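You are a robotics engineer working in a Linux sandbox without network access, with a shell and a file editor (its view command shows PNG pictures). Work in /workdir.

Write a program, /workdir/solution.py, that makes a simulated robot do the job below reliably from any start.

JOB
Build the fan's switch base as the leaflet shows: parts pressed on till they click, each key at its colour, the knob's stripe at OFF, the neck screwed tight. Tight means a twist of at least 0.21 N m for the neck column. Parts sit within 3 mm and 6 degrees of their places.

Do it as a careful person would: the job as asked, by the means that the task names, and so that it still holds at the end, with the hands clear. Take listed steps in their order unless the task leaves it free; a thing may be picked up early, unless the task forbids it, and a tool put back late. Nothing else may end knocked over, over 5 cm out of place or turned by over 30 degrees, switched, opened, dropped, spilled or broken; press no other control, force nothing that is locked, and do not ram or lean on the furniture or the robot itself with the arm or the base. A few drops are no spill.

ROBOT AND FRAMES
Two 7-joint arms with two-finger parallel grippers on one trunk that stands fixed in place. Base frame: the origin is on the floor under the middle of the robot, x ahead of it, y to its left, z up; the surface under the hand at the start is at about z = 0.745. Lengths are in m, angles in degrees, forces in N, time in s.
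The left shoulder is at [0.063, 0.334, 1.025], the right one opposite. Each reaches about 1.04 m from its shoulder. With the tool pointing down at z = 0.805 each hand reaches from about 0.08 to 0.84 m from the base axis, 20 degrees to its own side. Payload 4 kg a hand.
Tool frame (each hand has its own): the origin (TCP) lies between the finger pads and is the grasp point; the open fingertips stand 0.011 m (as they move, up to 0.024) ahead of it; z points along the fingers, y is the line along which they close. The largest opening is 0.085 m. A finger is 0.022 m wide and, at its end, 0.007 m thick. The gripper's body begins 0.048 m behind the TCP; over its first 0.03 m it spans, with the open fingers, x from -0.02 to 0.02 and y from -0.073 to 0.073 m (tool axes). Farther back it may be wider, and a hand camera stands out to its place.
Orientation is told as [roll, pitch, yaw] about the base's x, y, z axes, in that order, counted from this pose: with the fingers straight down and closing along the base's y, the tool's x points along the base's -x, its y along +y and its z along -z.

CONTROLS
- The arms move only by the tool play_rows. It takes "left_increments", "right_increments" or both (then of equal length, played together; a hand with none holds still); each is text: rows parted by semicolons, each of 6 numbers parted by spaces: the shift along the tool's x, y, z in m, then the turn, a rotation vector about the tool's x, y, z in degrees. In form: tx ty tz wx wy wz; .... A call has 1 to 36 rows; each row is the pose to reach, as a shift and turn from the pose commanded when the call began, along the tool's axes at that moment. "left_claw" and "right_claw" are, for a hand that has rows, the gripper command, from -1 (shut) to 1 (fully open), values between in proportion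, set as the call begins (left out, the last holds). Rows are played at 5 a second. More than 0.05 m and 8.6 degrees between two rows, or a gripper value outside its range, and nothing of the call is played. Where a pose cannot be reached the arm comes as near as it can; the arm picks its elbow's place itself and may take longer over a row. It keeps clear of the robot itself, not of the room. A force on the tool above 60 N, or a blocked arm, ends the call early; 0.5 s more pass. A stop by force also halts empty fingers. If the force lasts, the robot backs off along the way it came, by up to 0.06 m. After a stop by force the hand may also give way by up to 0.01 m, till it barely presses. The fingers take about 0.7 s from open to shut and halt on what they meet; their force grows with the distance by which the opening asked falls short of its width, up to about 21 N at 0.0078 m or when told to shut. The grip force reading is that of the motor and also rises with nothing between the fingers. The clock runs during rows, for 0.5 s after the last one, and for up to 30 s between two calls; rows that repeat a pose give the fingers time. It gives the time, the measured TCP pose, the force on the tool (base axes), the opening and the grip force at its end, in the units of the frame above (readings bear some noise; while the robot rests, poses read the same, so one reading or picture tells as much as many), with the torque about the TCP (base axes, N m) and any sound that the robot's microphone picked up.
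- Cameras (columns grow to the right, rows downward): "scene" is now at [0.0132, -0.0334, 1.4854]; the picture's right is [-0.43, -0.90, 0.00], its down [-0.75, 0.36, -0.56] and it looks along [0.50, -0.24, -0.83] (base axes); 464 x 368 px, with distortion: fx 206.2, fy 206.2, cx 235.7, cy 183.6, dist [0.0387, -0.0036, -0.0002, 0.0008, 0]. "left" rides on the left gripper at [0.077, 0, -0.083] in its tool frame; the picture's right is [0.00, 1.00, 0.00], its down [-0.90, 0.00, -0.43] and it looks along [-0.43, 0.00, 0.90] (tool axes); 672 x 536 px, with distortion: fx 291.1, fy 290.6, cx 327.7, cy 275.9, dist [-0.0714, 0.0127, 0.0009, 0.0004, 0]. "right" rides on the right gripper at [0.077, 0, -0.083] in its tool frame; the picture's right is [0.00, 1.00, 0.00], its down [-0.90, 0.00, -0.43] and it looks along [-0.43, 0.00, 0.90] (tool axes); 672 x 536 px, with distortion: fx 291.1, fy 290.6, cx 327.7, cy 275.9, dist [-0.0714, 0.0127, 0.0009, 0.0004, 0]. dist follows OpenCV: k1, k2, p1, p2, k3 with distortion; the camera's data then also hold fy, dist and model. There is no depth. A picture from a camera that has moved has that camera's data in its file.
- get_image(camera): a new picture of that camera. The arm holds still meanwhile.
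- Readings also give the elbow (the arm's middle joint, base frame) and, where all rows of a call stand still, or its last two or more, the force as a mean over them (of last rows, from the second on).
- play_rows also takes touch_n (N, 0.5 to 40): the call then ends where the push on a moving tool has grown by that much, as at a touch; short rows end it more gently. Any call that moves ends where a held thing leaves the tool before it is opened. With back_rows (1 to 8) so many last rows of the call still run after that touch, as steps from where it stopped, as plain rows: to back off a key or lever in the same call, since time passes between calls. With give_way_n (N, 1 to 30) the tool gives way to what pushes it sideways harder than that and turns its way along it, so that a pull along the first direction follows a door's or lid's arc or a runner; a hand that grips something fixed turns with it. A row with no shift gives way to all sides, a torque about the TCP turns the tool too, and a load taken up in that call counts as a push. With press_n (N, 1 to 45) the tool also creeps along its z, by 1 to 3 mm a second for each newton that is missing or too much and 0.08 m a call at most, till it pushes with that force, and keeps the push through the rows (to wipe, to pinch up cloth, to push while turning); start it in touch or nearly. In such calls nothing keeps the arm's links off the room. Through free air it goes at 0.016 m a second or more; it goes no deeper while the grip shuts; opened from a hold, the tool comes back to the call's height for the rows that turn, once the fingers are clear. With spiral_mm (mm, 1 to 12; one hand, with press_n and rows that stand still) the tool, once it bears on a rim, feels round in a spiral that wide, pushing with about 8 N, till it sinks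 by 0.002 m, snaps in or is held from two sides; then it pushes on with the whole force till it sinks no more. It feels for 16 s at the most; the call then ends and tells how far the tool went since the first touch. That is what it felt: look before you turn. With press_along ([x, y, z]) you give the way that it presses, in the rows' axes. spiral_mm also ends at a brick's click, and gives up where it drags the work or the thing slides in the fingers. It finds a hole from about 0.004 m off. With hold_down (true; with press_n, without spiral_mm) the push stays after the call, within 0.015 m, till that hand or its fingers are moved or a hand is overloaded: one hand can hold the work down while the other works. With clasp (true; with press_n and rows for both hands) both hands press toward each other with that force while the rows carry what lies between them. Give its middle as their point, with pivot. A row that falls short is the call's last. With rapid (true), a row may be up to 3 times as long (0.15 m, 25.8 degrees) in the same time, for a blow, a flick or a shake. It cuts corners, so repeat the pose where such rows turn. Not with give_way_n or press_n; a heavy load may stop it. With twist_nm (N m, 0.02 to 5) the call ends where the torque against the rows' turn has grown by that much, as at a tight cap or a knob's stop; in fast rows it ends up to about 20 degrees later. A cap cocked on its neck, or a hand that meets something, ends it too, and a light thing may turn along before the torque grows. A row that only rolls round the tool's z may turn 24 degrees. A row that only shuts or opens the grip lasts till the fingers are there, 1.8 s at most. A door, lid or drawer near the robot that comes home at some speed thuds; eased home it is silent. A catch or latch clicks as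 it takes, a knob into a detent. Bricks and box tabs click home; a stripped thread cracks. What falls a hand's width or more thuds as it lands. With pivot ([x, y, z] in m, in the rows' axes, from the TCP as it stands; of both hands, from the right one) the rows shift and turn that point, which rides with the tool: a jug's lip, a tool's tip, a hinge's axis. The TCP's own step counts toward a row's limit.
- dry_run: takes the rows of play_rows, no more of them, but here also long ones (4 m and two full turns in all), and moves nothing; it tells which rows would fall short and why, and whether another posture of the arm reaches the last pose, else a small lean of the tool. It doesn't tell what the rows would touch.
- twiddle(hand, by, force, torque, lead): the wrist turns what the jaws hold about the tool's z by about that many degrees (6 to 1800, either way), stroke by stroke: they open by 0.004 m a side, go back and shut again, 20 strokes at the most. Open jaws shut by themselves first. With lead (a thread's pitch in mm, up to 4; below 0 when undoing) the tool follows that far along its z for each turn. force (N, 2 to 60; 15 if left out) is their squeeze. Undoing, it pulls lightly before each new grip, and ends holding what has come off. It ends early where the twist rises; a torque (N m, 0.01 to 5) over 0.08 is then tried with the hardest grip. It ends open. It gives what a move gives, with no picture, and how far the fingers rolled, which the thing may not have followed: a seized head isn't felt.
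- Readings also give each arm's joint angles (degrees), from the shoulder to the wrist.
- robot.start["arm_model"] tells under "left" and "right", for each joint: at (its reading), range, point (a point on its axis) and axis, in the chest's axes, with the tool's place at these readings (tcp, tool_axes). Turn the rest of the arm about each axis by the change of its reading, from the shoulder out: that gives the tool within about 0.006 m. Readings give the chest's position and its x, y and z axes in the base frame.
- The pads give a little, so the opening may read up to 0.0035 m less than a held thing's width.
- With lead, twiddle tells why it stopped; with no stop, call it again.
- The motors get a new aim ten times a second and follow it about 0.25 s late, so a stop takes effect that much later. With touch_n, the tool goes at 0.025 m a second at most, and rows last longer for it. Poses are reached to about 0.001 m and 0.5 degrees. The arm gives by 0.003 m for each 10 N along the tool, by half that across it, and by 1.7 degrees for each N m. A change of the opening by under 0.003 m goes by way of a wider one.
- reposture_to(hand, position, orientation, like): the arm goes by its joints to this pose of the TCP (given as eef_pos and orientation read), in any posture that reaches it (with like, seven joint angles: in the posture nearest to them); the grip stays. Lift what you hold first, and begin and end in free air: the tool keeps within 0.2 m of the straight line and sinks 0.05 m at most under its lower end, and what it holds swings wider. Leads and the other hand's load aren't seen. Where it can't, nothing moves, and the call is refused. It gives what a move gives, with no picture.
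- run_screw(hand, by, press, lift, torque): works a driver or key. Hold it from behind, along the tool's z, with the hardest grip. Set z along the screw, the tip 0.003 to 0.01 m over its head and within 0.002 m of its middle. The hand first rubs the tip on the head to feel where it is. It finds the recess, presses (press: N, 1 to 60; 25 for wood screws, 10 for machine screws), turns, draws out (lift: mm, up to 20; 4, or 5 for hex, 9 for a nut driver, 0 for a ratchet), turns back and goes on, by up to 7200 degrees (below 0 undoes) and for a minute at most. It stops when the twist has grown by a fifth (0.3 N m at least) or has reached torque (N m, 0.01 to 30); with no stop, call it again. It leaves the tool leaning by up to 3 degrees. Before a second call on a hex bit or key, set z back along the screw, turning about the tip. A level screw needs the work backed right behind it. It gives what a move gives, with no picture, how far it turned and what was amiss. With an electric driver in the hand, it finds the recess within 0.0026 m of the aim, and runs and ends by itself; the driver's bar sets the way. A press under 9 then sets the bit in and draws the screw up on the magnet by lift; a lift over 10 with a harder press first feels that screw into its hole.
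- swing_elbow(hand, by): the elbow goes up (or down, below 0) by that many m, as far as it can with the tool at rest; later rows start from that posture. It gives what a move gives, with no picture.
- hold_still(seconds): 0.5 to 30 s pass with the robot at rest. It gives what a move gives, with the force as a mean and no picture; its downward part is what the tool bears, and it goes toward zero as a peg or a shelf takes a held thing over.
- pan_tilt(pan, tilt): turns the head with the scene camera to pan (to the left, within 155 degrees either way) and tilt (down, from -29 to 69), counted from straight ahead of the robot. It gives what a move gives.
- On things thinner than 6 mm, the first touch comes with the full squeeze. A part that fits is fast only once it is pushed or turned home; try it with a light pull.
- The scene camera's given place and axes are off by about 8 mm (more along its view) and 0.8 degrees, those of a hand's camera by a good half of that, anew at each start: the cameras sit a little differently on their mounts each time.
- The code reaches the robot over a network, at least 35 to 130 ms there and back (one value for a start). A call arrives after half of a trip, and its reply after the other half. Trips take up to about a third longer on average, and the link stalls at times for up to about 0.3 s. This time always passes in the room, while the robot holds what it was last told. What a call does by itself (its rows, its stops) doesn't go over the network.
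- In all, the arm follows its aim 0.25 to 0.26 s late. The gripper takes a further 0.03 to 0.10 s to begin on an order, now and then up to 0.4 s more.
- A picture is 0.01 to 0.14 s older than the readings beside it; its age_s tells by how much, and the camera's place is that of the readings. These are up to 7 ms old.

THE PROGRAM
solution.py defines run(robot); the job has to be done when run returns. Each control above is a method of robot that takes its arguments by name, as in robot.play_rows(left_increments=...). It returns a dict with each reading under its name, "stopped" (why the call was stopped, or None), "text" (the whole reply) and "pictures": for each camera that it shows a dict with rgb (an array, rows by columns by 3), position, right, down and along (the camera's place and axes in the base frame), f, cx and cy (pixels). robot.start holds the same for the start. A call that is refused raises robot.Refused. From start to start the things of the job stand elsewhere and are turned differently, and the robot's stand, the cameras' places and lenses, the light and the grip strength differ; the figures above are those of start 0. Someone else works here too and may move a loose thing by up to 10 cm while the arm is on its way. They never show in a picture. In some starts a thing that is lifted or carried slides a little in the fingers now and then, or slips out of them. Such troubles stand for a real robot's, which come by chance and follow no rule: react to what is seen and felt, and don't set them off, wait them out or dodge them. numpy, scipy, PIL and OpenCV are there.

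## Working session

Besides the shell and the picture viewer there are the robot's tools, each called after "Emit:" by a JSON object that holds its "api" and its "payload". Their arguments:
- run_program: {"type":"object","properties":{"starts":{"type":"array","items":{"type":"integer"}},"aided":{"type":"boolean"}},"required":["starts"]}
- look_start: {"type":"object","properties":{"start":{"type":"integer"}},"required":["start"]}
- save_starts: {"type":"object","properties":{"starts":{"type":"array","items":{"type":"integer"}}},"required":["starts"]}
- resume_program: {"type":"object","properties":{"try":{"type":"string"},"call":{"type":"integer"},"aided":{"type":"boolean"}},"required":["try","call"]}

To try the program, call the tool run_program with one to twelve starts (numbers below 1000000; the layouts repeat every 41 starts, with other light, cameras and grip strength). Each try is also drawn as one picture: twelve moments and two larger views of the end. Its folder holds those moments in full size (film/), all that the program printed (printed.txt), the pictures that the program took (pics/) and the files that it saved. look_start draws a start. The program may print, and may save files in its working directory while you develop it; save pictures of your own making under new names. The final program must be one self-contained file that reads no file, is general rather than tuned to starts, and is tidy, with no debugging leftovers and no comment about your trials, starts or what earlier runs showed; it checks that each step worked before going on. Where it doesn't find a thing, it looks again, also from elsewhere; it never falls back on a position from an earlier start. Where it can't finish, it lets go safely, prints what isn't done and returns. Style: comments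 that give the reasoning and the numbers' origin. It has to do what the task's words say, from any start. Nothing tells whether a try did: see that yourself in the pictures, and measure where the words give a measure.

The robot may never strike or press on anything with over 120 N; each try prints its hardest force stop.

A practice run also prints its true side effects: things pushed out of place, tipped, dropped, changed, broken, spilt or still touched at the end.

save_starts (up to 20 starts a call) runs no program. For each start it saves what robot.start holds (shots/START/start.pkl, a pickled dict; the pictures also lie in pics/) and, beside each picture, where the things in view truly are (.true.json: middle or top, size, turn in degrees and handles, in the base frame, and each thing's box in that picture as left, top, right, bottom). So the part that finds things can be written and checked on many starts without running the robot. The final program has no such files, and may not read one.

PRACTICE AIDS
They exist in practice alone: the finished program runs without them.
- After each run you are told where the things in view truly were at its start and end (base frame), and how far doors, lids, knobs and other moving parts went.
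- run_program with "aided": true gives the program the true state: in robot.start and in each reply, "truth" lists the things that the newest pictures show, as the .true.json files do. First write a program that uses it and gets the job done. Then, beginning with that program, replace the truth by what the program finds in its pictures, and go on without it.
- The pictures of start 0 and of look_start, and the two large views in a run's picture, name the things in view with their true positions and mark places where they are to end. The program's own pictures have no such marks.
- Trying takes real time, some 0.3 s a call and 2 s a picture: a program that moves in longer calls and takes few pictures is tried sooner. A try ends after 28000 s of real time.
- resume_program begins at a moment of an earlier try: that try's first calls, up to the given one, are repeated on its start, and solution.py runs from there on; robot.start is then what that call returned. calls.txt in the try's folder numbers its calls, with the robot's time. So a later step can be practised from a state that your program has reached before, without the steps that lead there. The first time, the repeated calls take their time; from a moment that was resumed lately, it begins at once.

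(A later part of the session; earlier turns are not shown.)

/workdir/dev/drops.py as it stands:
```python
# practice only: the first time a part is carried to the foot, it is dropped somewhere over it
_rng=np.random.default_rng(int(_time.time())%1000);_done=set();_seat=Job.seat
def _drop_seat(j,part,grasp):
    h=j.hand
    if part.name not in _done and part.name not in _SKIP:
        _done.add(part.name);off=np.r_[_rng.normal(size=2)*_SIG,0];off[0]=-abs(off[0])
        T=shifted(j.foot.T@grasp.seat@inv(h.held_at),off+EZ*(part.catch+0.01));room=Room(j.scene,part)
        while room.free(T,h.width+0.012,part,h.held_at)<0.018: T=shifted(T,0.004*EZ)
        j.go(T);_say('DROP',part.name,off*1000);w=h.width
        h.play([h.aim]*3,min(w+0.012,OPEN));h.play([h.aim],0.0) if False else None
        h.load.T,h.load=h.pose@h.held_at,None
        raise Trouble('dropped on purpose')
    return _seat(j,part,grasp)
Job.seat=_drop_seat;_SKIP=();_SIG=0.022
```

Emit:
{"api": "run_program", "payload": {"starts": [44,54], "aided": true}}

```text
start 44: the program ran to its end; ended at 1545 s after 974 calls; force stops 0; side effects: none; picture: runs/031_start44/film.png
truly, at the start (base frame, m): iron ballast weight middle [0.751, -0.12, 0.765], turned -80.0 degrees; top panel middle [0.711, -0.495, 0.764], turned -90.0 degrees; capacitor middle [0.702, 0.134, 0.757], turned -177.0 degrees; key switch block middle [0.552, -0.066, 0.774], turned -83.0 degrees; clockwork timer middle [0.602, 0.073, 0.774], turned -76.0 degrees; neck column middle [0.726, -0.043, 0.796], turned 85.0 degrees; speed key middle [0.587, -0.55, 0.761], turned 148.0 degrees; speed key middle [0.541, -0.424, 0.761], turned 28.0 degrees; speed key middle [0.462, -0.59, 0.752], turned 111.0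 degrees; speed key middle [0.464, -0.423, 0.752], turned -80.0 degrees; timer knob middle [0.551, -0.26, 0.762], turned 102.0 degrees; lamp lens middle [0.484, -0.155, 0.752], turned 6.0 degrees; desk fan foot middle [0.663, -0.28, 0.785], turned -90.0 degrees; switch parts board middle [0.663, -0.28, 0.749], turned -90.0 degrees; yellow t-shirt middle [0.611, 0.258, 0.777], its own corners (two of the hem, then the upper outer ends) [[0.59, 0.315, 0.746], [0.637, 0.265, 0.746], [0.601, 0.152, 0.749], [0.575, 0.23, 0.746]], the middle of its top edge [0.578, 0.243, 0.804], 18% lying open
truly, at the end (base frame, m): iron ballast weight middle [0.686, -0.235, 0.775], turned 90.0 degrees; top panel middle [0.661, -0.281, 0.794], turned -90.0 degrees; capacitor middle [0.659, -0.281, 0.777], turned -90.0 degrees; key switch block middle [0.619, -0.282, 0.785], turned -90.0 degrees; clockwork timer middle [0.681, -0.333, 0.785], turned -90.0 degrees; neck column middle [0.639, -0.22, 0.808], turned 46.0 degrees; speed key middle [0.587, -0.55, 0.761], turned 148.0 degrees; speed key middle [0.541, -0.424, 0.761], turned 28.0 degrees; speed key middle [0.462, -0.59, 0.752], turned 111.0 degrees; speed key middle [0.464, -0.423, 0.752], turned -80.0 degrees; timer knob middle [0.551, -0.26, 0.762], turned 102.0 degrees; lamp lens middle [0.484, -0.155, 0.752], turned 6.0 degrees; desk fan foot middle [0.661, -0.281, 0.785], turned -90.0 degrees; switch parts board middle [0.663, -0.28, 0.749], turned -90.0 degrees
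weight: dropped on purpose
weight: it is no longer where it was
capacitor: dropped on purpose
capacitor: it is not in its place
capacitor: the fingers did not close on its faces
switch block: dropped on purpose
switch block: it is no longer where it was
timer: dropped on purpose
panel: dropped on purpose
panel: it is no longer where it was
neck: dropped on purpose
neck: it is not to be found
neck: it is no longer where it was
neck: it is not to be found
neck: it is not to be found
neck: it is not to be found
neck: it is not to be found
neck: it is not to be found
neck: it is not to be found
neck: it is not to be found
neck: it is not to be found
neck: it is not to be found
neck: it is not to be found
neck: it is not to be found
neck: it is not to be found
Stopped: the neck could not be fitted.
Not fitted: neck, red key, white key, yellow key, blue key, knob, lens.

start 54: the program ran to its end; ended at 1045 s after 612 calls; force stops 0; side effects: none; picture: runs/031_start54/film.png
truly, at the start (base frame, m): iron ballast weight middle [0.782, 0.005, 0.765], turned -93.0 degrees; top panel middle [0.675, -0.499, 0.764], turned -21.0 degrees; capacitor middle [0.771, -0.207, 0.766], turned 129.0 degrees; key switch block middle [0.584, 0.001, 0.774], turned -177.0 degrees; clockwork timer middle [0.647, 0.093, 0.771], turned -9.0 degrees; neck column middle [0.552, -0.257, 0.796], turned 99.0 degrees; speed key middle [0.449, -0.59, 0.752], turned -135.0 degrees; speed key middle [0.422, -0.358, 0.752], turned -59.0 degrees; speed key middle [0.576, -0.632, 0.761], turned -90.0 degrees; speed key middle [0.458, -0.486, 0.752], turned 76.0 degrees; timer knob middle [0.538, -0.173, 0.762], turned -142.0 degrees; lamp lens middle [0.682, -0.085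, 0.761], turned -178.0 degrees; desk fan foot middle [0.663, -0.28, 0.785], turned -90.0 degrees; switch parts board middle [0.663, -0.28, 0.749], turned -90.0 degrees; yellow t-shirt middle [0.611, 0.258, 0.777], its own corners (two of the hem, then the upper outer ends) [[0.59, 0.315, 0.746], [0.637, 0.265, 0.746], [0.601, 0.152, 0.749], [0.575, 0.23, 0.746]], the middle of its top edge [0.578, 0.243, 0.804], 18% lying open
truly, at the end (base frame, m): iron ballast weight middle [0.672, -0.237, 0.775], turned -91.0 degrees; top panel middle [0.675, -0.499, 0.764], turned -21.0 degrees; capacitor middle [0.643, -0.283, 0.777], turned -91.0 degrees; key switch block middle [0.42, -0.088, 0.765], turned -90.0 degrees; clockwork timer middle [0.647, 0.093, 0.771], turned -8.0 degrees; neck column middle [0.55, -0.257, 0.796], turned 100.0 degrees; speed key middle [0.449, -0.59, 0.752], turned -135.0 degrees; speed key middle [0.422, -0.358, 0.752], turned -59.0 degrees; speed key middle [0.576, -0.632, 0.761], turned -90.0 degrees; speed key middle [0.458, -0.486, 0.752], turned 76.0 degrees; timer knob middle [0.538, -0.173, 0.762], turned -142.0 degrees; lamp lens middle [0.682, -0.085, 0.761], turned -178.0 degrees; desk fan foot middle [0.645, -0.283, 0.785], turned -91.0 degrees; switch parts board middle [0.663, -0.28, 0.749], turned -90.0 degrees
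weight: dropped on purpose
weight: it slipped out of the fingers
capacitor: dropped on purpose
capacitor: it is no longer where it was
switch block: dropped on purpose
switch block: it slipped out of the fingers
switch block: it slipped out of the fingers
Stopped: the switch block could not be fitted.
Not fitted: switch block, timer, panel, neck, red key, white key, yellow key, blue key, knob, lens.
```

```bash
cd /workdir; grep "===\|!!!\|DROP\|spot\|grasp \| -- put\|hold ok" runs/031_start54/steps.txt | sed -e 's/ at \[[^]]*\]//' -e 's/  */ /g' | cut -c1-150 | head -130
```

```text
 23 37 === weight
 25 57 spot weight same=True yaw 86.7 tilt 0 | ERR [-0.1 -0. -0.1] dyaw -0.3 true tilt 0
 25 57 grasp UP w=36 open=52 lean=15 skew=0 cost=6.1 tip=[ 0. -1.6 5.2] room=30.0
 27 60 spot weight same=True yaw 86.7 tilt 0 | ERR [-0.2 0.1 -0.1] dyaw -0.3 true tilt 0
 31 66 -- put_down
 38 77 spot weight same=True yaw 90.1 tilt 0 | ERR [ 0.6 -0.3 -0.2] dyaw 0.1 true tilt 0
 38 77 grasp SEAT w=36 open=52 lean=0 skew=0 cost=1.4 tip=[ 0. 0. 12.] room=30.0
 40 80 spot weight same=True yaw 90.1 tilt 0 | ERR [ 0.2 -0.4 -0.1] dyaw 0.1 true tilt 0
 45 89 DROP weight [-20.2 21.9 0. ]
 46 90 !!! weight: dropped on purpose
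 53 99 spot weight same=False yaw 176.3 tilt 90 | ERR [-0. -0.4 0.2] dyaw -1.7 true tilt 90
 53 99 grasp UP w=70 open=85 lean=64 skew=0 cost=7.8 tip=[ 5.8 -0. 11.5] room=2.0
 55 106 spot weight same=True yaw 176.5 tilt 90 | ERR [ 0.1 -0.3 0.4] dyaw -1.5 true tilt 90
 59 114 -- put_down
 67 130 spot weight same=False yaw -57.8 tilt 0 | ERR [ 0.1 -0.6 -0.2] dyaw 0.2 true tilt 0
 67 130 grasp SEAT w=36 open=52 lean=0 skew=0 cost=1.6 tip=[ 0. 0. 12.] room=30.0
 69 133 spot weight same=True yaw -57.8 tilt 0 | ERR [-0.3 -0.7 -0.1] dyaw 0.2 true tilt 0
 73 140 !!! weight: it slipped out of the fingers
 81 150 spot weight same=False yaw -58.3 tilt 0 | ERR [-0.3 0.3 -0.2] dyaw -0.3 true tilt 0
 81 150 grasp SEAT w=36 open=52 lean=0 skew=0 cost=1.3 tip=[ 0. 0. 12.] room=30.0
 83 153 spot weight same=True yaw -58.2 tilt 0 | ERR [-0.4 0.2 -0.1] dyaw -0.2 true tilt 0
 90 165 hold ok=True n=149 moved [0. 0. 0.] [0. 0. 0.] yaw -90.0 tilt 0 | ERR [-0.2 -0.3 -0.2] dyaw -0.0 true tilt 0
 97 181 === capacitor
 99 184 spot capacitor same=True yaw 129.4 tilt 0 | ERR [ 0.3 0.2 -0. ] dyaw 0.4 true tilt 0
 99 184 grasp SEAT w=13 open=23 lean=0 skew=0 cost=2.8 tip=[ 0. 0. 11.5] room=3.3
101 187 spot capacitor same=True yaw 129.4 tilt 0 | ERR [ 0.3 0.2 -0. ] dyaw 0.4 true tilt 0
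106 196 DROP capacitor [-10.8 -27.4 0. ]
107 197 !!! capacitor: dropped on purpose
114 205 spot capacitor same=False yaw 96.7 tilt 90 | ERR [ 0.6 -0.7 -4.5] dyaw -0.3 true tilt 59
114 205 grasp LYING w=36 open=46 lean=90 skew=0 cost=18.5 tip=[ 0. -3. 9.5] room=4.0 (2.5s)
116 213 spot capacitor same=True yaw 96.7 tilt 90 | ERR [ 0.3 -0.7 -4.5] dyaw -0.3 true tilt 59 (1.6s)
120 220 -- put_down
127 233 spot capacitor same=False yaw 16.3 tilt 90 | ERR [ 1.5 -5.1 0.5] dyaw 1.3 true tilt 90
127 233 grasp UP w=36 open=52 lean=64 skew=0 cost=10.3 tip=[ 0. 0.5 10.8] room=25.4
129 235 spot capacitor same=False yaw 16.3 tilt 90 | ERR [ 0. -0.1 0.5] dyaw 1.3 true tilt 90
129 235 !!! capacitor: it is no longer where it was
132 239 spot capacitor same=True yaw 16.2 tilt 90 | ERR [-0.2 0.3 0.5] dyaw 1.2 true tilt 90
132 239 grasp UP w=36 open=52 lean=30 skew=0 cost=10.2 tip=[ 0. -4.8 7.9] room=30.0
134 243 spot capacitor same=True yaw 15.7 tilt 90 | ERR [-0.1 0.1 0.5] dyaw 0.7 true tilt 90
138 248 -- put_down
145 260 spot capacitor same=True yaw 16.1 tilt 0 | ERR [-0.1 -0.4 -0. ] dyaw 1.1 true tilt 0
145 260 grasp SEAT w=13 open=29 lean=0 skew=0 cost=1.9 tip=[-2. 0. 8.5] room=30.0
147 264 spot capacitor same=True yaw 15.3 tilt 0 | ERR [-0.4 -0.3 0. ] dyaw 0.3 true tilt 0
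154 276 hold ok=True n=71 moved [0. 0. 0.] [0. 0. 0.] yaw -90.0 tilt 0 | ERR [-0.6 -0.5 0.2] dyaw 0.0 true tilt 1
159 287 === switch block
161 290 spot switch block same=True yaw -177.1 tilt 0 | ERR [-0. 0. 0.5] dyaw -0.1 true tilt 0
161 290 grasp SEAT w=20 open=36 lean=0 skew=0 cost=1.7 tip=[0. 0. 8.] room=30.0
163 294 spot switch block same=True yaw -177.1 tilt 0 | ERR [-0.1 0.1 0.5] dyaw -0.1 true tilt 0
168 304 DROP switch block [-14.9 -38.3 0. ]
169 305 !!! switch block: dropped on purpose
178 317 spot switch block same=False yaw -84.4 tilt 0 | ERR [ -1.1 1.4 -13.5] dyaw 0.6 true tilt 14 (2.0s)
184 326 spot switch block same=False yaw -84.9 tilt 15 | ERR [-0.4 -0.2 -0.4] dyaw 0.1 true tilt 14 (2.4s)
184 326 grasp UP w=20 open=65 lean=1 skew=4 cost=5.9 tip=[-0. 0.1 4. ] room=8.2 (2.2s)
186 332 spot switch block same=True yaw -84.8 tilt 14 | ERR [-0.4 -0.4 -0.2] dyaw 0.2 true tilt 14 (2.2s)
190 345 -- put_down
191 348 !!! switch block: it slipped out of the fingers
198 356 spot switch block same=False yaw -91.7 tilt 14 | ERR [-0.5 -0.3 -0.3] dyaw 0.3 true tilt 14 (2.3s)
204 365 spot switch block same=True yaw -91.8 tilt 14 | ERR [-0.4 -0.3 -0. ] dyaw 0.2 true tilt 14 (1.9s)
204 365 grasp UP w=20 open=65 lean=1 skew=4 cost=5.9 tip=[-0. 0.1 4. ] room=9.7 (2.0s)
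206 371 spot switch block same=True yaw -91.8 tilt 14 | ERR [-0.5 -0.2 -0.1] dyaw 0.2 true tilt 14 (3.0s)
210 385 -- put_down
217 398 spot switch block same=False yaw -87.0 tilt 0 | ERR [ 0.4 -0.4 0.5] dyaw -0.0 true tilt 0
217 398 grasp SEAT w=20 open=36 lean=0 skew=0 cost=1.3 tip=[0. 0. 8.] room=30.0
219 401 spot switch block same=True yaw -86.6 tilt 0 | ERR [ 0.2 -0.4 0.5] dyaw 0.4 true tilt 0
226 413 hold ok=True n=306 moved [0. 0. 0.] [0. 0. 0.] yaw -89.8 tilt 0 | ERR [-0.3 -0.6 0.7] dyaw 0.2 true tilt 0
232 422 hold ok=True n=306 moved [0. 0. 0.] [0. 0. 0.] yaw -90.8 tilt 0 | ERR [-0. -1.1 0.3] dyaw 0.2 true tilt 0
238 431 hold ok=True n=306 moved [0. 0. 0.] [0. 0. 0.] yaw -90.7 tilt 0 | ERR [ 0.2 -1.3 0.2] dyaw 0.3 true tilt 0
241 436 -- put_down
248 448 spot switch block same=True yaw -90.1 tilt 0 | ERR [-0. -0.7 0.5] dyaw -0.1 true tilt 0
248 448 grasp SEAT w=20 open=36 lean=0 skew=0 cost=1.4 tip=[0. 0. 8.] room=30.0
250 451 spot switch block same=True yaw -90.1 tilt 0 | ERR [-0.1 -0.6 0.5] dyaw -0.1 true tilt 0
257 464 hold ok=True n=309 moved [0. 0. 0.] [0. 0. 0.] yaw -91.0 tilt 0 | ERR [0. 0.1 0.2] dyaw 0.0 true tilt 0
263 473 hold ok=True n=309 moved [1. 0. 0.] [0. 0. 0.] yaw -90.8 tilt 0 | ERR [0.1 0.8 2.7] dyaw 0.2 true tilt 1
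269 482 hold ok=True n=309 moved [0. 0. 2.5] [0. 0. 0.] yaw -90.8 tilt 0 | ERR [-0.3 -0.2 -0.3] dyaw 0.2 true tilt 1
272 486 -- put_down
279 498 spot switch block same=True yaw -90.0 tilt 0 | ERR [0.4 0.1 0.5] dyaw -0.0 true tilt 0
279 498 grasp SEAT w=20 open=36 lean=0 skew=0 cost=1.4 tip=[0. 0. 8.] room=30.0
281 501 spot switch block same=True yaw -90.1 tilt 0 | ERR [0.4 0. 0.5] dyaw -0.1 true tilt 0
288 514 hold ok=True n=300 moved [0. 0. 0.] [0. 0. 0.] yaw -90.8 tilt 0 | ERR [-0.4 -0.6 0.4] dyaw 0.2 true tilt 0
294 523 hold ok=True n=300 moved [0. 0. 0.] [0. 0. 0.] yaw -91.0 tilt 0 | ERR [-0.3 -0.7 -0. ] dyaw 0.0 true tilt 0
300 531 hold ok=True n=300 moved [0. 0. 0.] [0. 0. 0.] yaw -90.9 tilt 0 | ERR [-0. 0.1 -0.5] dyaw 0.1 true tilt 0
303 536 -- put_down
310 548 spot switch block same=True yaw -89.8 tilt 0 | ERR [-0.6 0.1 0.5] dyaw 0.2 true tilt 0
310 548 grasp SEAT w=20 open=36 lean=0 skew=0 cost=1.4 tip=[0. 0. 8.] room=30.0
312 550 spot switch block same=True yaw -89.9 tilt 0 | ERR [-0.6 0.1 0.5] dyaw 0.1 true tilt 0
319 562 hold ok=True n=313 moved [0. 0. 0.] [0. 0. 0.] yaw -90.9 tilt 0 | ERR [ 0.1 -0.4 0.3] dyaw 0.1 true tilt 0
325 571 hold ok=True n=313 moved [0. 0. 0.] [0. 0. 0.] yaw -90.8 tilt 0 | ERR [ 0.3 -0.5 -0.1] dyaw 0.2 true tilt 0
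331 580 hold ok=True n=313 moved [-1. 0. 4.] [0. 0. 0.] yaw -90.8 tilt 0 | ERR [ 0.4 -0.9 0.2] dyaw 0.2 true tilt 0
334 584 -- put_down
341 597 spot switch block same=True yaw -89.8 tilt 0 | ERR [ 0.1 -0.5 0.5] dyaw 0.2 true tilt 0
341 597 grasp SEAT w=20 open=36 lean=0 skew=0 cost=1.4 tip=[0. 0. 8.] room=30.0
343 600 spot switch block same=True yaw -89.8 tilt 0 | ERR [ 0.1 -0.5 0.5] dyaw 0.2 true tilt 0
350 612 hold ok=True n=308 moved [0. 0. 0.] [0. 0. 0.] yaw -90.9 tilt 0 | ERR [ 0.4 -0.3 -0. ] dyaw 0.1 true tilt 0
356 621 hold ok=True n=308 moved [0. 0. 0.] [0. 0. 0.] yaw -90.9 tilt 0 | ERR [-0.5 -0.3 -0.2] dyaw 0.1 true tilt 0
362 630 hold ok=True n=308 moved [0. 0. 0.] [0. 0. 0.] yaw -90.9 tilt 0 | ERR [ 0.6 -0.3 -0.4] dyaw 0.1 true tilt 0
365 634 -- put_down
372 647 spot switch block same=False yaw -90.1 tilt 0 | ERR [-0.6 -0.3 0.5] dyaw -0.1 true tilt 0
372 647 grasp SEAT w=20 open=36 lean=0 skew=0 cost=1.4 tip=[0. 0. 8.] room=30.0
374 650 spot switch block same=True yaw -90.2 tilt 0 | ERR [-0.5 -0.3 0.5] dyaw -0.2 true tilt 0
381 662 hold ok=True n=317 moved [0. 0. 0.] [0. 0. 0.] yaw -91.2 tilt 0 | ERR [-0.3 0.4 -0.3] dyaw -0.2 true tilt 0
387 671 hold ok=True n=317 moved [0. 0. 0.] [0. 0. 0.] yaw -90.9 tilt 0 | ERR [0.1 0.2 0.2] dyaw 0.1 true tilt 0
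397 685 -- put_down
404 696 spot switch block same=False yaw -90.1 tilt 0 | ERR [ 0. -0.7 0.5] dyaw -0.1 true tilt 0
404 696 grasp SEAT w=20 open=36 lean=0 skew=0 cost=1.3 tip=[0. 0. 8.] room=30.0
406 698 spot switch block same=True yaw -90.2 tilt 0 | ERR [ 0.2 -0.9 0.5] dyaw -0.2 true tilt 0
413 711 hold ok=True n=302 moved [0. 0. 3.5] [0. 0. 0.] yaw -90.5 tilt 0 | ERR [ 0.4 -0. 1.7] dyaw 0.5 true tilt 0
419 720 hold ok=True n=302 moved [0.6 0. 0. ] [ 0. -2. 0.] yaw -90.8 tilt 2 | ERR [ 0.7 -0.7 4.4] dyaw 0.2 true tilt 0
429 735 -- put_down
436 747 spot switch block same=True yaw -90.0 tilt 0 | ERR [-0.3 -0.1 0.5] dyaw 0.0 true tilt 0
436 747 grasp SEAT w=20 open=36 lean=0 skew=0 cost=1.4 tip=[0. 0. 8.] room=30.0
438 750 spot switch block same=True yaw -90.0 tilt 0 | ERR [-0.2 -0.2 0.5] dyaw -0.0 true tilt 0
445 764 hold ok=True n=311 moved [-1. 0. 1.] [0. 0. 0.] yaw -90.9 tilt 0 | ERR [-0.5 -0.9 -1. ] dyaw 0.1 true tilt 0
451 773 hold ok=True n=311 moved [0. 0. 0.] [0. 0. 0.] yaw -90.7 tilt 0 | ERR [-0.6 -0.5 -0.1] dyaw 0.3 true tilt 0
457 782 hold ok=True n=311 moved [0. 0. 0.] [0. 0. 0.] yaw -91.2 tilt 0 | ERR [-0.5 -0. 0.1] dyaw -0.2 true tilt 0
460 786 -- put_down
467 799 spot switch block same=True yaw -90.1 tilt 0 | ERR [-0.2 0.1 0.5] dyaw -0.1 true tilt 0
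467 799 grasp SEAT w=20 open=36 lean=0 skew=0 cost=1.4 tip=[0. 0. 8.] room=30.0
469 801 spot switch block same=True yaw -90.2 tilt 0 | ERR [-0.2 0.1 0.5] dyaw -0.2 true tilt 0
476 814 hold ok=True n=316 moved [0. 0. 0.] [0. 0. 0.] yaw -90.9 tilt 0 | ERR [ 0.1 -0.1 -0.1] dyaw 0.1 true tilt 0
482 823 hold ok=True n=316 moved [0. 0. 0.] [0. 0. 0.] yaw -90.8 tilt 0 | ERR [ 0.3 -0.1 0. ] dyaw 0.2 true tilt 0
488 832 hold ok=True n=316 moved [0. 0. 0.] [0. 0. 0.] yaw -90.6 tilt 0 | ERR [ 0.2 0.3 -0.4] dyaw 0.4 true tilt 0
491 836 -- put_down
498 849 spot switch block same=True yaw -90.1 tilt 0 | ERR [-0.5 -0.6 0.5] dyaw -0.1 true tilt 0
498 849 grasp SEAT w=20 open=36 lean=0 skew=0 cost=1.4 tip=[0. 0. 8.] room=30.0
500 852 spot switch block same=True yaw -90.1 tilt 0 | ERR [-0.6 -0.7 0.5] dyaw -0.1 true tilt 0
507 865 hold ok=True n=311 moved [0. 0. 0.] [0. 0. 0.] yaw -91.1 tilt 0 | ERR [-0.1 -0.1 0.3] dyaw -0.1 true tilt 0
513 874 hold ok=True n=311 moved [0. 0. 0.] [0. 0. 0.] yaw -91.0 tilt 0 | ERR [-0.5 0.1 0.5] dyaw 0.0 true tilt 0
519 883 hold ok=True n=311 moved [0. 0. 0.] [0. 0. 0.] yaw -90.7 tilt 0 | ERR [-0.4 -0.3 -0.2] dyaw 0.3 true tilt 1
522 887 -- put_down
523 890 !!! switch block: it slipped out of the fingers
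```

```bash
cd /workdir; dev/L 031_start54 222 270 170 | grep -v picture; grep "foot share" runs/031_start54/steps.txt | head -8 | cut -c1-150; ls runs/031_start54/pics | wc -l
```

```text
223 407 x4 p=[420.4 -91.8 804.2] F=[-0.3 0.1 -0.1] w=20.1 sw=-2 rk=0.26 
223 407 -- seat
224 411 x14 p=[621.9 -280.7 838.3] F=[0.1 0.5 -0.3] w=20.1 sw=-4 rk=0.26 
225 413 x9 {'touch_n': 3} p=[619.8 -279.4 812.2] F=[-0.4 0.3 -0.8] w=20.1 sw=-4 rk=0.26 
226 413 hold ok=True n=306 moved [0. 0. 0.] [0. 0. 0.] at [619.7 -278.6 799.7] yaw -89.8 tilt 0 | ERR [-0.3 -0.6 0.7] dyaw 0.2 tt 0
226 413 foot share 0.19 at [662.9 -280. 785. ] yaw -89.9 tilt 0 | ERR [17.9 3. 0. ] dyaw 1.1 tt 0
227 416 x5 p=[620.3 -279.6 882.5] F=[0.3 -0.3 -1.2] w=20.1 sw=-4 rk=0.26 
228 418 x6 p=[611.2 -355.3 1003.5] F=[0.6 -0.2 -1.5] w=20.1 sw=-1 rk=0.25 
229 418 foot share 0.37 at [661.8 -283.2 785. ] yaw -90.8 tilt 0 | ERR [16.8 -0.2 -0. ] dyaw 0.2 tt 0
230 420 x7 p=[622. -282.3 836. ] F=[-0.2 -0.3 -0.9] w=20.1 sw=-5 rk=0.26 
231 422 x8 {'touch_n': 3} p=[618. -283.9 812.8] F=[0. -0.1 -1.1] w=20.1 sw=-5 rk=0.26 
232 422 hold ok=True n=306 moved [0. 0. 0.] [0. 0. 0.] at [618. -283.1 800.3] yaw -90.8 tilt 0 | ERR [-0. -1.1 0.3] dyaw 0.2 tt 0
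232 422 foot share 0.27 at [661.8 -283.2 785. ] yaw -90.8 tilt 0 | ERR [16.8 -0.2 -0. ] dyaw 0.2 tt 0
233 425 x5 p=[619.3 -285.5 884.7] F=[-0.1 0. 0.4] w=20.1 sw=-4 rk=0.26 
234 426 x6 p=[609.5 -357.5 1001.1] F=[-0.7 0. -0.2] w=20.1 sw=-2 rk=0.25 
235 426 foot share 0.36 at [661.6 -283.5 785. ] yaw -90.9 tilt 0 | ERR [16.6 -0.5 -0. ] dyaw 0.1 tt 0
236 429 x7 p=[621.2 -285. 839. ] F=[0.7 0.8 -0.6] w=20.1 sw=-5 rk=0.26 
237 431 x9 {'touch_n': 3} p=[617.2 -284.1 813.7] F=[0.4 -0.5 -0.3] w=20.1 sw=-5 rk=0.26 
238 431 hold ok=True n=306 moved [0. 0. 0.] [0. 0. 0.] at [617.2 -283.3 801.2] yaw -90.7 tilt 0 | ERR [0.2 -1.3 0.2] dyaw 0.3 tt 0
238 431 foot share 0.26 at [661.6 -283.5 785. ] yaw -90.9 tilt 0 | ERR [16.6 -0.5 -0. ] dyaw 0.1 tt 0
239 434 x5 p=[617.9 -283.1 882.1] F=[-0.7 -0.3 -1.2] w=20.1 sw=-4 rk=0.26 
240 436 x6 p=[608.7 -360.7 1002.2] F=[-1.9 -0.2 -0.4] w=20.1 sw=-2 rk=0.25 
241 436 foot share 0.36 at [661.5 -283.1 785. ] yaw -90.9 tilt 0 | ERR [16.5 -0.1 -0. ] dyaw 0.1 tt 0
241 436 -- put_down
242 439 x12 p=[424. -88.4 811.9] F=[0.2 -0.4 -1. ] w=20.1 sw=-3 rk=0.26 
243 442 x9 {'touch_n': 3} p=[418.4 -92.3 787.9] F=[-0.5 0.8 -0.3] w=20.1 sw=-2 rk=0.26 
244 444 x16 {'touch_n': 2} p=[419. -90.9 777.9] F=[0.8 0.6 -0.6] w=20.1 sw=-2 rk=0.26 TOUCH row 7 
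245 444 x1 {'claw': -0.19} p=[419. -90.9 777.9] F=[0.5 0. 0.8] w=33.8 sw=-2 rk=0.26 
246 446 x5 p=[417.9 -91.6 822.3] F=[-0.5 -0.5 0. ] w=33.8 sw=-2 rk=0.26 
246 446 -- take
247 448 x4 {'claw': 1.0} p=[408.5 -165. 836.1] F=[-1.1 0.5 -0.4] w=84.7 sw=6 rk=0.26 
248 448 search switch block n=1 w=0.012 -> 0.67 at [419. -89.6 764.9] yaw -90.1 tilt 0 | ERR [-0. -0.6 -0.1] dyaw -0.1 tt 0
248 448 search switch block n=1 w=0.13 -> 0.67 at [419. -89.6 764.9] yaw -90.1 tilt 0 | ERR [-0. -0.6 -0.1] dyaw -0.1 tt 0
248 448 spot switch block same=True at [419. -89.7 765.5] yaw -90.1 tilt 0 | ERR [-0. -0.7 0.5] dyaw -0.1 tt 0
248 448 grasp SEAT w=20 open=36 lean=0 skew=0 cost=1.4 tip=[0. 0. 8.] room=30.0
249 451 x4 {'claw': -0.15} p=[419.4 -92.3 822.8] F=[0.3 -0.1 -0.2] w=36.4 sw=-3 rk=0.26 
250 451 search switch block n=2 w=0.012 -> 0.71 at [419. -89.7 765.2] yaw -90.1 tilt 0 | ERR [-0. -0.7 0.2] dyaw -0.1 tt 0
250 451 spot switch block same=True at [418.9 -89.6 765.5] yaw -90.1 tilt 0 | ERR [-0.1 -0.6 0.5] dyaw -0.1 tt 0
251 455 x12 {'touch_n': 4} p=[419.3 -91.1 776.4] F=[-0.6 0. 0.7] w=36.4 sw=-2 rk=0.26 
252 457 x1 {'claw': -1.0} p=[419.3 -91.1 776.4] F=[0.3 0.4 0.3] w=20.1 sw=-2 rk=0.26 
254 458 x4 p=[419.5 -92.2 802.4] F=[0.3 0. -0.7] w=20.1 sw=-2 rk=0.26 
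254 458 -- seat
255 461 x13 p=[619.2 -285. 835.6] F=[0. 0. 0.1] w=20.1 sw=-4 rk=0.26 
256 464 x9 {'touch_n': 3} p=[618. -285.4 811.1] F=[-0.6 0.1 -1.1] w=20.1 sw=-3 rk=0.26 
257 464 hold ok=True n=309 moved [0. 0. 0.] [0. 0. 0.] at [618. -283.9 800.2] yaw -91.0 tilt 0 | ERR [0. 0.1 0.2] dyaw 0.0 tt 0
257 464 foot share 0.27 at [661.5 -283.1 785. ] yaw -90.9 tilt 0 | ERR [16.5 -0.1 -0. ] dyaw 0.1 tt 0
258 466 x5 p=[620.2 -284.8 881. ] F=[0.4 -0.1 -1.2] w=20.1 sw=-3 rk=0.26 
259 468 x6 p=[610.5 -357.5 1001.7] F=[-0.1 -0.3 -1. ] w=20.1 sw=-1 rk=0.25 
260 468 foot share 0.38 at [661.8 -283. 785. ] yaw -90.9 tilt 0 | ERR [16.8 -0. -0. ] dyaw 0.1 tt 0
261 470 x7 p=[621.2 -283.6 838.4] F=[-0.6 0.2 0.1] w=20.1 sw=-4 rk=0.26 
262 473 x9 {'touch_n': 3} p=[619.1 -284.7 810.6] F=[0.1 -0.2 -0.6] w=20.1 sw=-4 rk=0.26 
263 473 hold ok=True n=309 moved [1. 0. 0.] [0. 0. 0.] at [619.1 -282.2 799.7] yaw -90.8 tilt 0 | ERR [0.1 0.8 2.7] dyaw 0.2 tt 1
263 473 foot share 0.25 at [661.8 -283. 785. ] yaw -90.9 tilt 0 | ERR [16.8 -0. -0. ] dyaw 0.1 tt 0
264 475 x5 p=[618. -284.7 878.6] F=[-0.1 0.1 -1. ] w=20.1 sw=-3 rk=0.26 
265 477 x6 p=[608.7 -358.5 1001.4] F=[-0.2 -0.1 -0.7] w=20.1 sw=-1 rk=0.25 
266 477 foot share 0.37 at [661.8 -283.3 785. ] yaw -90.9 tilt 0 | ERR [16.8 -0.3 -0. ] dyaw 0.1 tt 0
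267 479 x7 p=[620.1 -284.2 838.6] F=[-0.4 -0.4 -1. ] w=20.1 sw=-4 rk=0.26 
268 482 x9 {'touch_n': 3} p=[620.7 -284.7 812.1] F=[-0.4 0.4 -0.9] w=20.1 sw=-4 rk=0.26 
269 482 hold ok=True n=309 moved [0. 0. 2.5] [0. 0. 0.] at [620.7 -283.2 798.7] yaw -90.8 tilt 0 | ERR [-0.3 -0.2 -0.3] dyaw 0.2 tt 1
269 482 foot share 0.25 at [661.8 -283.3 785. ] yaw -90.9 tilt 0 | ERR [16.8 -0.3 -0. ] dyaw 0.1 tt 0
270 484 x5 p=[620.6 -285.4 881.8] F=[-0.2 -0.2 -1.3] w=20.1 sw=-3 rk=0.26 
 90   165    foot share 0.65 at [ 663. -280.  785.] yaw -90.0 tilt 0 | ERR [ 0.  0. -0.] dyaw -0.0 true tilt 0
 97   181    foot share 0.65 at [ 662.5 -280.1  785. ] yaw -90.0 tilt 0 | ERR [-0.5 -0.1 -0. ] dyaw 0.0 true tilt 0
154   276    foot share 0.58 at [ 662.9 -280.   785. ] yaw -89.9 tilt 0 | ERR [-0.1  0.   0. ] dyaw 0.1 true tilt 0
226   413    foot share 0.19 at [ 662.9 -280.   785. ] yaw -89.9 tilt 0 | ERR [17.9  3.   0. ] dyaw 1.1 true tilt 0
229   418    foot share 0.37 at [ 661.8 -283.2  785. ] yaw -90.8 tilt 0 | ERR [16.8 -0.2 -0. ] dyaw 0.2 true tilt 0
232   422    foot share 0.27 at [ 661.8 -283.2  785. ] yaw -90.8 tilt 0 | ERR [16.8 -0.2 -0. ] dyaw 0.2 true tilt 0
235   426    foot share 0.36 at [ 661.6 -283.5  785. ] yaw -90.9 tilt 0 | ERR [16.6 -0.5 -0. ] dyaw 0.1 true tilt 0
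238   431    foot share 0.26 at [ 661.6 -283.5  785. ] yaw -90.9 tilt 0 | ERR [16.6 -0.5 -0. ] dyaw 0.1 true tilt 0
372
```

```bash
cd /workdir; dev/L 031_start54 184 211 170 | grep -v "picture\|search"; grep "===\|!!!\|DROP\|spot\|grasp \| -- put\|hold ok" runs/031_start44/steps.txt | sed -e 's/ at \[[^]]*\]//' -e 's/  */ /g' | cut -c1-130 | grep -v "spot.*same=True" | head -90
```

```text
184 326 spot switch block same=False at [606.6 -310.2 797.6] yaw -84.9 tilt 15 | ERR [-0.4 -0.2 -0.4] dyaw 0.1 tt 14 (2.4s)
184 326 grasp UP w=20 open=65 lean=1 skew=4 cost=5.9 tip=[-0. 0.1 4. ] room=8.2 (2.2s)
185 332 x6 {'claw': 0.52} p=[605.7 -308. 863.2] F=[0. 0. -0.7] w=65.0 sw=-4 rk=0.26 
186 332 spot switch block same=True at [606.6 -310.4 797.8] yaw -84.8 tilt 14 | ERR [-0.4 -0.4 -0.2] dyaw 0.2 tt 14 (2.2s)
187 338 x15 {'touch_n': 4} p=[606.5 -306.9 805.9] F=[-0.7 0. 1. ] w=65.0 sw=-4 rk=0.26 
188 344 x1 {'claw': -1.0} p=[599.1 -307.9 807.3] F=[-13.1 -0.2 7.8] w=26.4 sw=-4 rk=0.26 
190 345 x4 p=[608.9 -308.1 831.3] F=[3.3 0. -1.5] w=19.9 sw=-3 rk=0.26 
190 345 -- put_down
191 348 x14 p=[540.6 -227.8 898.3] F=[-0.4 2.1 0. ] w=0.5 sw=-1 rk=0.26 stopped in row 9 (right hand): the held thing left the tool; the commanded pose is now the measure
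191 348 !!! switch block: it slipped out of the fingers
191 348 -- back_off
192 349 x4 p=[541.2 -231.4 925.3] F=[-0.6 -0.5 -0.2] w=0.5 sw=-1 rk=0.26 
192 349 -- take
193 352 x7 {'claw': 1.0} p=[559.4 -321.1 936.8] F=[-0.8 0.2 -1. ] w=85.2 sw=6 rk=0.21 
195 354 x8 {'claw': 1.0} p=[540.5 -265.5 986.4] F=[-0.2 -0.2 -0.9] w=85.2 sw=-2 rk=0.26 
197 356 x6 {'claw': 1.0} p=[523.2 -301.6 962.4] F=[0.1 0. 0. ] w=85.2 sw=1 rk=0.26 
198 356 spot switch block same=False at [605.5 -312.3 797.7] yaw -91.7 tilt 14 | ERR [-0.5 -0.3 -0.3] dyaw 0.3 tt 14 (2.3s)
199 360 x7 {'claw': 1.0} p=[607.9 -405.9 842.2] F=[1.3 1. 0.5] w=85.2 sw=6 rk=0.16 
201 363 x8 {'claw': 1.0} p=[605.6 -347.6 896.8] F=[0.2 1. 0. ] w=85.2 sw=-9 rk=0.26 
203 365 x6 {'claw': 1.0} p=[587.3 -383. 873.9] F=[0.1 0.5 -0.5] w=85.2 sw=2 rk=0.22 
204 365 spot switch block same=True at [605.6 -312.3 798. ] yaw -91.8 tilt 14 | ERR [-0.4 -0.3 -0. ] dyaw 0.2 tt 14 (1.9s)
204 365 grasp UP w=20 open=65 lean=1 skew=4 cost=5.9 tip=[-0. 0.1 4. ] room=9.7 (2.0s)
205 371 x6 {'claw': 0.52} p=[605.2 -308.7 861.5] F=[-0.3 -1.2 0.6] w=65.1 sw=-9 rk=0.26 
206 371 spot switch block same=True at [605.5 -312.2 797.9] yaw -91.8 tilt 14 | ERR [-0.5 -0.2 -0.1] dyaw 0.2 tt 14 (3.0s)
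207 378 x15 {'touch_n': 4} p=[604. -310.3 805.4] F=[0.1 -0.4 -0.6] w=65.1 sw=-9 rk=0.26 
208 383 x1 {'claw': -1.0} p=[599.9 -310. 805.5] F=[-7.2 0.5 3.2] w=26.5 sw=-9 rk=0.26 
210 385 x4 p=[606. -309.4 827.8] F=[2. -0.2 -8.5] w=27.3 sw=-10 rk=0.26 
210 385 -- put_down
211 388 x14 p=[417.7 -90. 807.1] F=[-0.6 -0.1 -0.6] w=21.1 sw=-2 rk=0.26 
 23 36 === weight
 25 58 grasp UP w=70 open=85 lean=8 skew=0 cost=5.6 tip=[ 1. -0. 4.1] room=27.5
 32 68 -- put_down
 39 79 grasp SEAT w=36 open=52 lean=0 skew=0 cost=1.7 tip=[ 0. 0. 12.] room=30.0
 46 92 DROP weight [-20.2 21.9 0. ]
 47 93 !!! weight: dropped on purpose
 54 102 spot weight same=False yaw -92.6 tilt 90 | ERR [ 0.6 -0.4 -0.1] dyaw 32.4 true tilt 90
 54 102 grasp UP w=70 open=85 lean=64 skew=0 cost=7.8 tip=[-5.8 0. 11.5] room=3.5
 56 107 spot weight same=False yaw -93.4 tilt 90 | ERR [ 0.6 -0.5 -0.1] dyaw 31.6 true tilt 90
 56 107 !!! weight: it is no longer where it was
 64 120 grasp LYING w=70 open=85 lean=105 skew=0 cost=15.4 tip=[-10.2 0. 11.7] room=3.7 (2.6s)
 70 134 -- put_down
 77 146 grasp UP w=70 open=85 lean=30 skew=0 cost=7.1 tip=[-4.7 0. 6.8] room=30.0
 84 158 -- put_down
 91 170 grasp SEAT w=36 open=52 lean=0 skew=0 cost=1.6 tip=[ 0. 0. 12.] room=30.0
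100 184 hold ok=True n=142 moved [0. 0. 0.] [0. 0. 0.] yaw -89.9 tilt 0 | ERR [ 0.6 -0.3 0.2] dyaw 0.1 true tilt 180
107 210 === capacitor
109 214 grasp UP w=13 open=29 lean=15 skew=0 cost=6.3 tip=[-1.3 0. 4.7] room=30.0
115 221 -- put_down
122 232 grasp SEAT w=13 open=29 lean=0 skew=0 cost=1.6 tip=[-2. 0. 8.5] room=30.0
129 243 DROP capacitor [-10.8 -27.4 0. ]
130 245 !!! capacitor: dropped on purpose
137 252 spot capacitor same=False yaw 94.1 tilt 0 | ERR [-1.3 0.4 -4. ] dyaw 0.1 true tilt 17
137 252 grasp SEAT w=13 open=29 lean=0 skew=0 cost=2.8 tip=[ 0. 0. 11.5] room=6.3
146 265 hold ok=True n=60 moved [0. 0. 0.] [0. 0. 0.] yaw 90.4 tilt 0 | ERR [-0.6 -0.3 -4.5] dyaw 0.4 true tilt 14
161 290 !!! capacitor: it is not in its place
168 298 spot capacitor same=False yaw 8.1 tilt 90 | ERR [-0.3 -0.4 0.5] dyaw -0.9 true tilt 90
168 298 grasp LYING w=36 open=81 lean=68 skew=-30 cost=21.4 tip=[0. 0. 9.5] room=4.3 (11.8s)
173 320 !!! capacitor: the fingers did not close on its faces
180 327 spot capacitor same=False yaw -11.8 tilt 90 | ERR [-0.3 -0.1 -0.5] dyaw 0.2 true tilt 87
180 327 grasp UP w=36 open=46 lean=60 skew=0 cost=9.4 tip=[ 0. -1. 11.2] room=1.5
186 338 -- put_down
193 352 grasp SEAT w=13 open=29 lean=0 skew=0 cost=1.9 tip=[-2. 0. 8.5] room=30.0
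202 366 hold ok=True n=72 moved [0. 0. 0.] [0. 0. 0.] yaw -89.7 tilt 0 | ERR [ 0. -0.4 0.4] dyaw 0.3 true tilt 1
207 376 === switch block
209 378 grasp SEAT w=20 open=36 lean=0 skew=0 cost=1.3 tip=[0. 0. 8.] room=30.0
216 389 DROP switch block [-14.9 -38.3 0. ]
217 391 !!! switch block: dropped on purpose
224 400 spot switch block same=False yaw -89.7 tilt 0 | ERR [ -0.5 1.2 -13.5] dyaw -0.7 true tilt 15 (2.4s)
230 409 grasp SEAT w=43 open=47 lean=0 skew=0 cost=3.0 tip=[ 0. -3. 28.] room=2.8
232 415 spot switch block same=False yaw -90.2 tilt 14 | ERR [-0.1 0.2 0.4] dyaw -1.2 true tilt 15 (2.4s)
232 415 !!! switch block: it is no longer where it was
241 429 grasp UP w=43 open=47 lean=0 skew=0 cost=8.0 tip=[ 0. -3. 28.] room=7.1
247 442 -- put_down
254 453 spot switch block same=False yaw -72.8 tilt 0 | ERR [ 0.3 -0.1 0.5] dyaw 0.2 true tilt 0
254 453 grasp SEAT w=20 open=36 lean=0 skew=0 cost=1.3 tip=[0. 0. 8.] room=30.0
263 468 hold ok=True n=256 moved [0. 0. 0.] [0. 0. 0.] yaw -89.5 tilt 0 | ERR [ 0.5 -0.4 0.2] dyaw 0.5 true tilt 1
267 475 === timer
269 478 grasp SEAT w=40 open=56 lean=0 skew=0 cost=1.8 tip=[ 1. -0. 8.5] room=30.0
276 490 DROP timer [-30.2 14.7 0. ]
277 492 !!! timer: dropped on purpose
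285 501 spot timer same=False yaw -89.1 tilt 26 | ERR [-0. -0.3 0.9] dyaw -0.1 true tilt 26 (2.1s)
291 508 grasp UP w=40 open=50 lean=30 skew=0 cost=6.6 tip=[ 2.9 -0. 7.5] room=5.9
297 521 -- put_down
304 534 grasp SEAT w=40 open=56 lean=0 skew=0 cost=1.8 tip=[ 1. -0. 8.5] room=25.3
313 547 hold ok=True n=204 moved [0. 0. 0.] [0. 0. 0.] yaw -89.7 tilt 0 | ERR [-0.2 0.6 0.1] dyaw 0.3 true tilt 0
318 562 === panel
320 564 grasp SEAT w=38 open=54 lean=0 skew=0 cost=0.5 tip=[ 0. 40. 10.9] room=30.0
327 576 DROP panel [ -9.3 -67.3 0. ]
328 577 !!! panel: dropped on purpose
335 586 spot panel same=False yaw -95.9 tilt 23 | ERR [0.3 0.1 0.7] dyaw 0.1 true tilt 23 (1.6s)
341 595 grasp UP w=38 open=54 lean=0 skew=0 cost=5.8 tip=[ 0. 40. 10.9] room=10.2
347 608 -- put_down
354 622 grasp SEAT w=38 open=54 lean=0 skew=0 cost=0.5 tip=[ 0. 40. 10.9] room=30.0
356 625 spot panel same=False yaw -179.6 tilt 0 | ERR [ 18.6 -18.9 0.5] dyaw -89.6 true tilt 0
356 625 !!! panel: it is no longer where it was
359 630 spot panel same=False yaw -89.6 tilt 0 | ERR [ 0.5 -0.4 0.5] dyaw 0.4 true tilt 0
359 630 grasp SEAT w=38 open=54 lean=0 skew=0 cost=0.5 tip=[ 0. 40. 10.9] room=30.0
368 645 hold ok=True n=342 moved [-0. -0. 0.] [0. 0. 0.] yaw -89.7 tilt 0 | ERR [-0.2 0.1 -0.3] dyaw 0.3 true tilt 0
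375 658 === neck
377 661 grasp UP w=30 open=46 lean=8 skew=0 cost=5.3 tip=[ 0.1 0.7 33. ] room=30.0
383 671 -- put_down
390 682 grasp SEAT w=30 open=46 lean=0 skew=0 cost=0.1 tip=[ 0. 0. 33.] room=30.0
397 694 DROP neck [-11. 13.6 0. ]
398 695 !!! neck: dropped on purpose
405 705 spot neck same=False None
407 708 spot neck same=False None
409 710 spot neck same=False yaw 38.2 tilt 90 | ERR [-16. 29.7 -38. ] dyaw -0.0 true tilt 93
415 719 spot neck same=False None
417 721 spot neck same=False None
453 773 !!! neck: it is not to be found
485 820 spot neck same=False yaw -141.3 tilt 0 | ERR [-10.1 -2.8 26.8] dyaw 0.0 true tilt 93 (1.7s)
485 820 grasp SEAT w=30 open=46 lean=0 skew=0 cost=0.0 tip=[ 0. 0. 33.] room=22.8
487 824 spot neck same=False None (2.3s)
487 824 !!! neck: it is no longer where it was
525 882 !!! neck: it is not to be found
569 944 spot neck same=False None (1.8s)
569 944 !!! neck: it is not to be found
607 1003 !!! neck: it is not to be found
645 1061 !!! neck: it is not to be found
```

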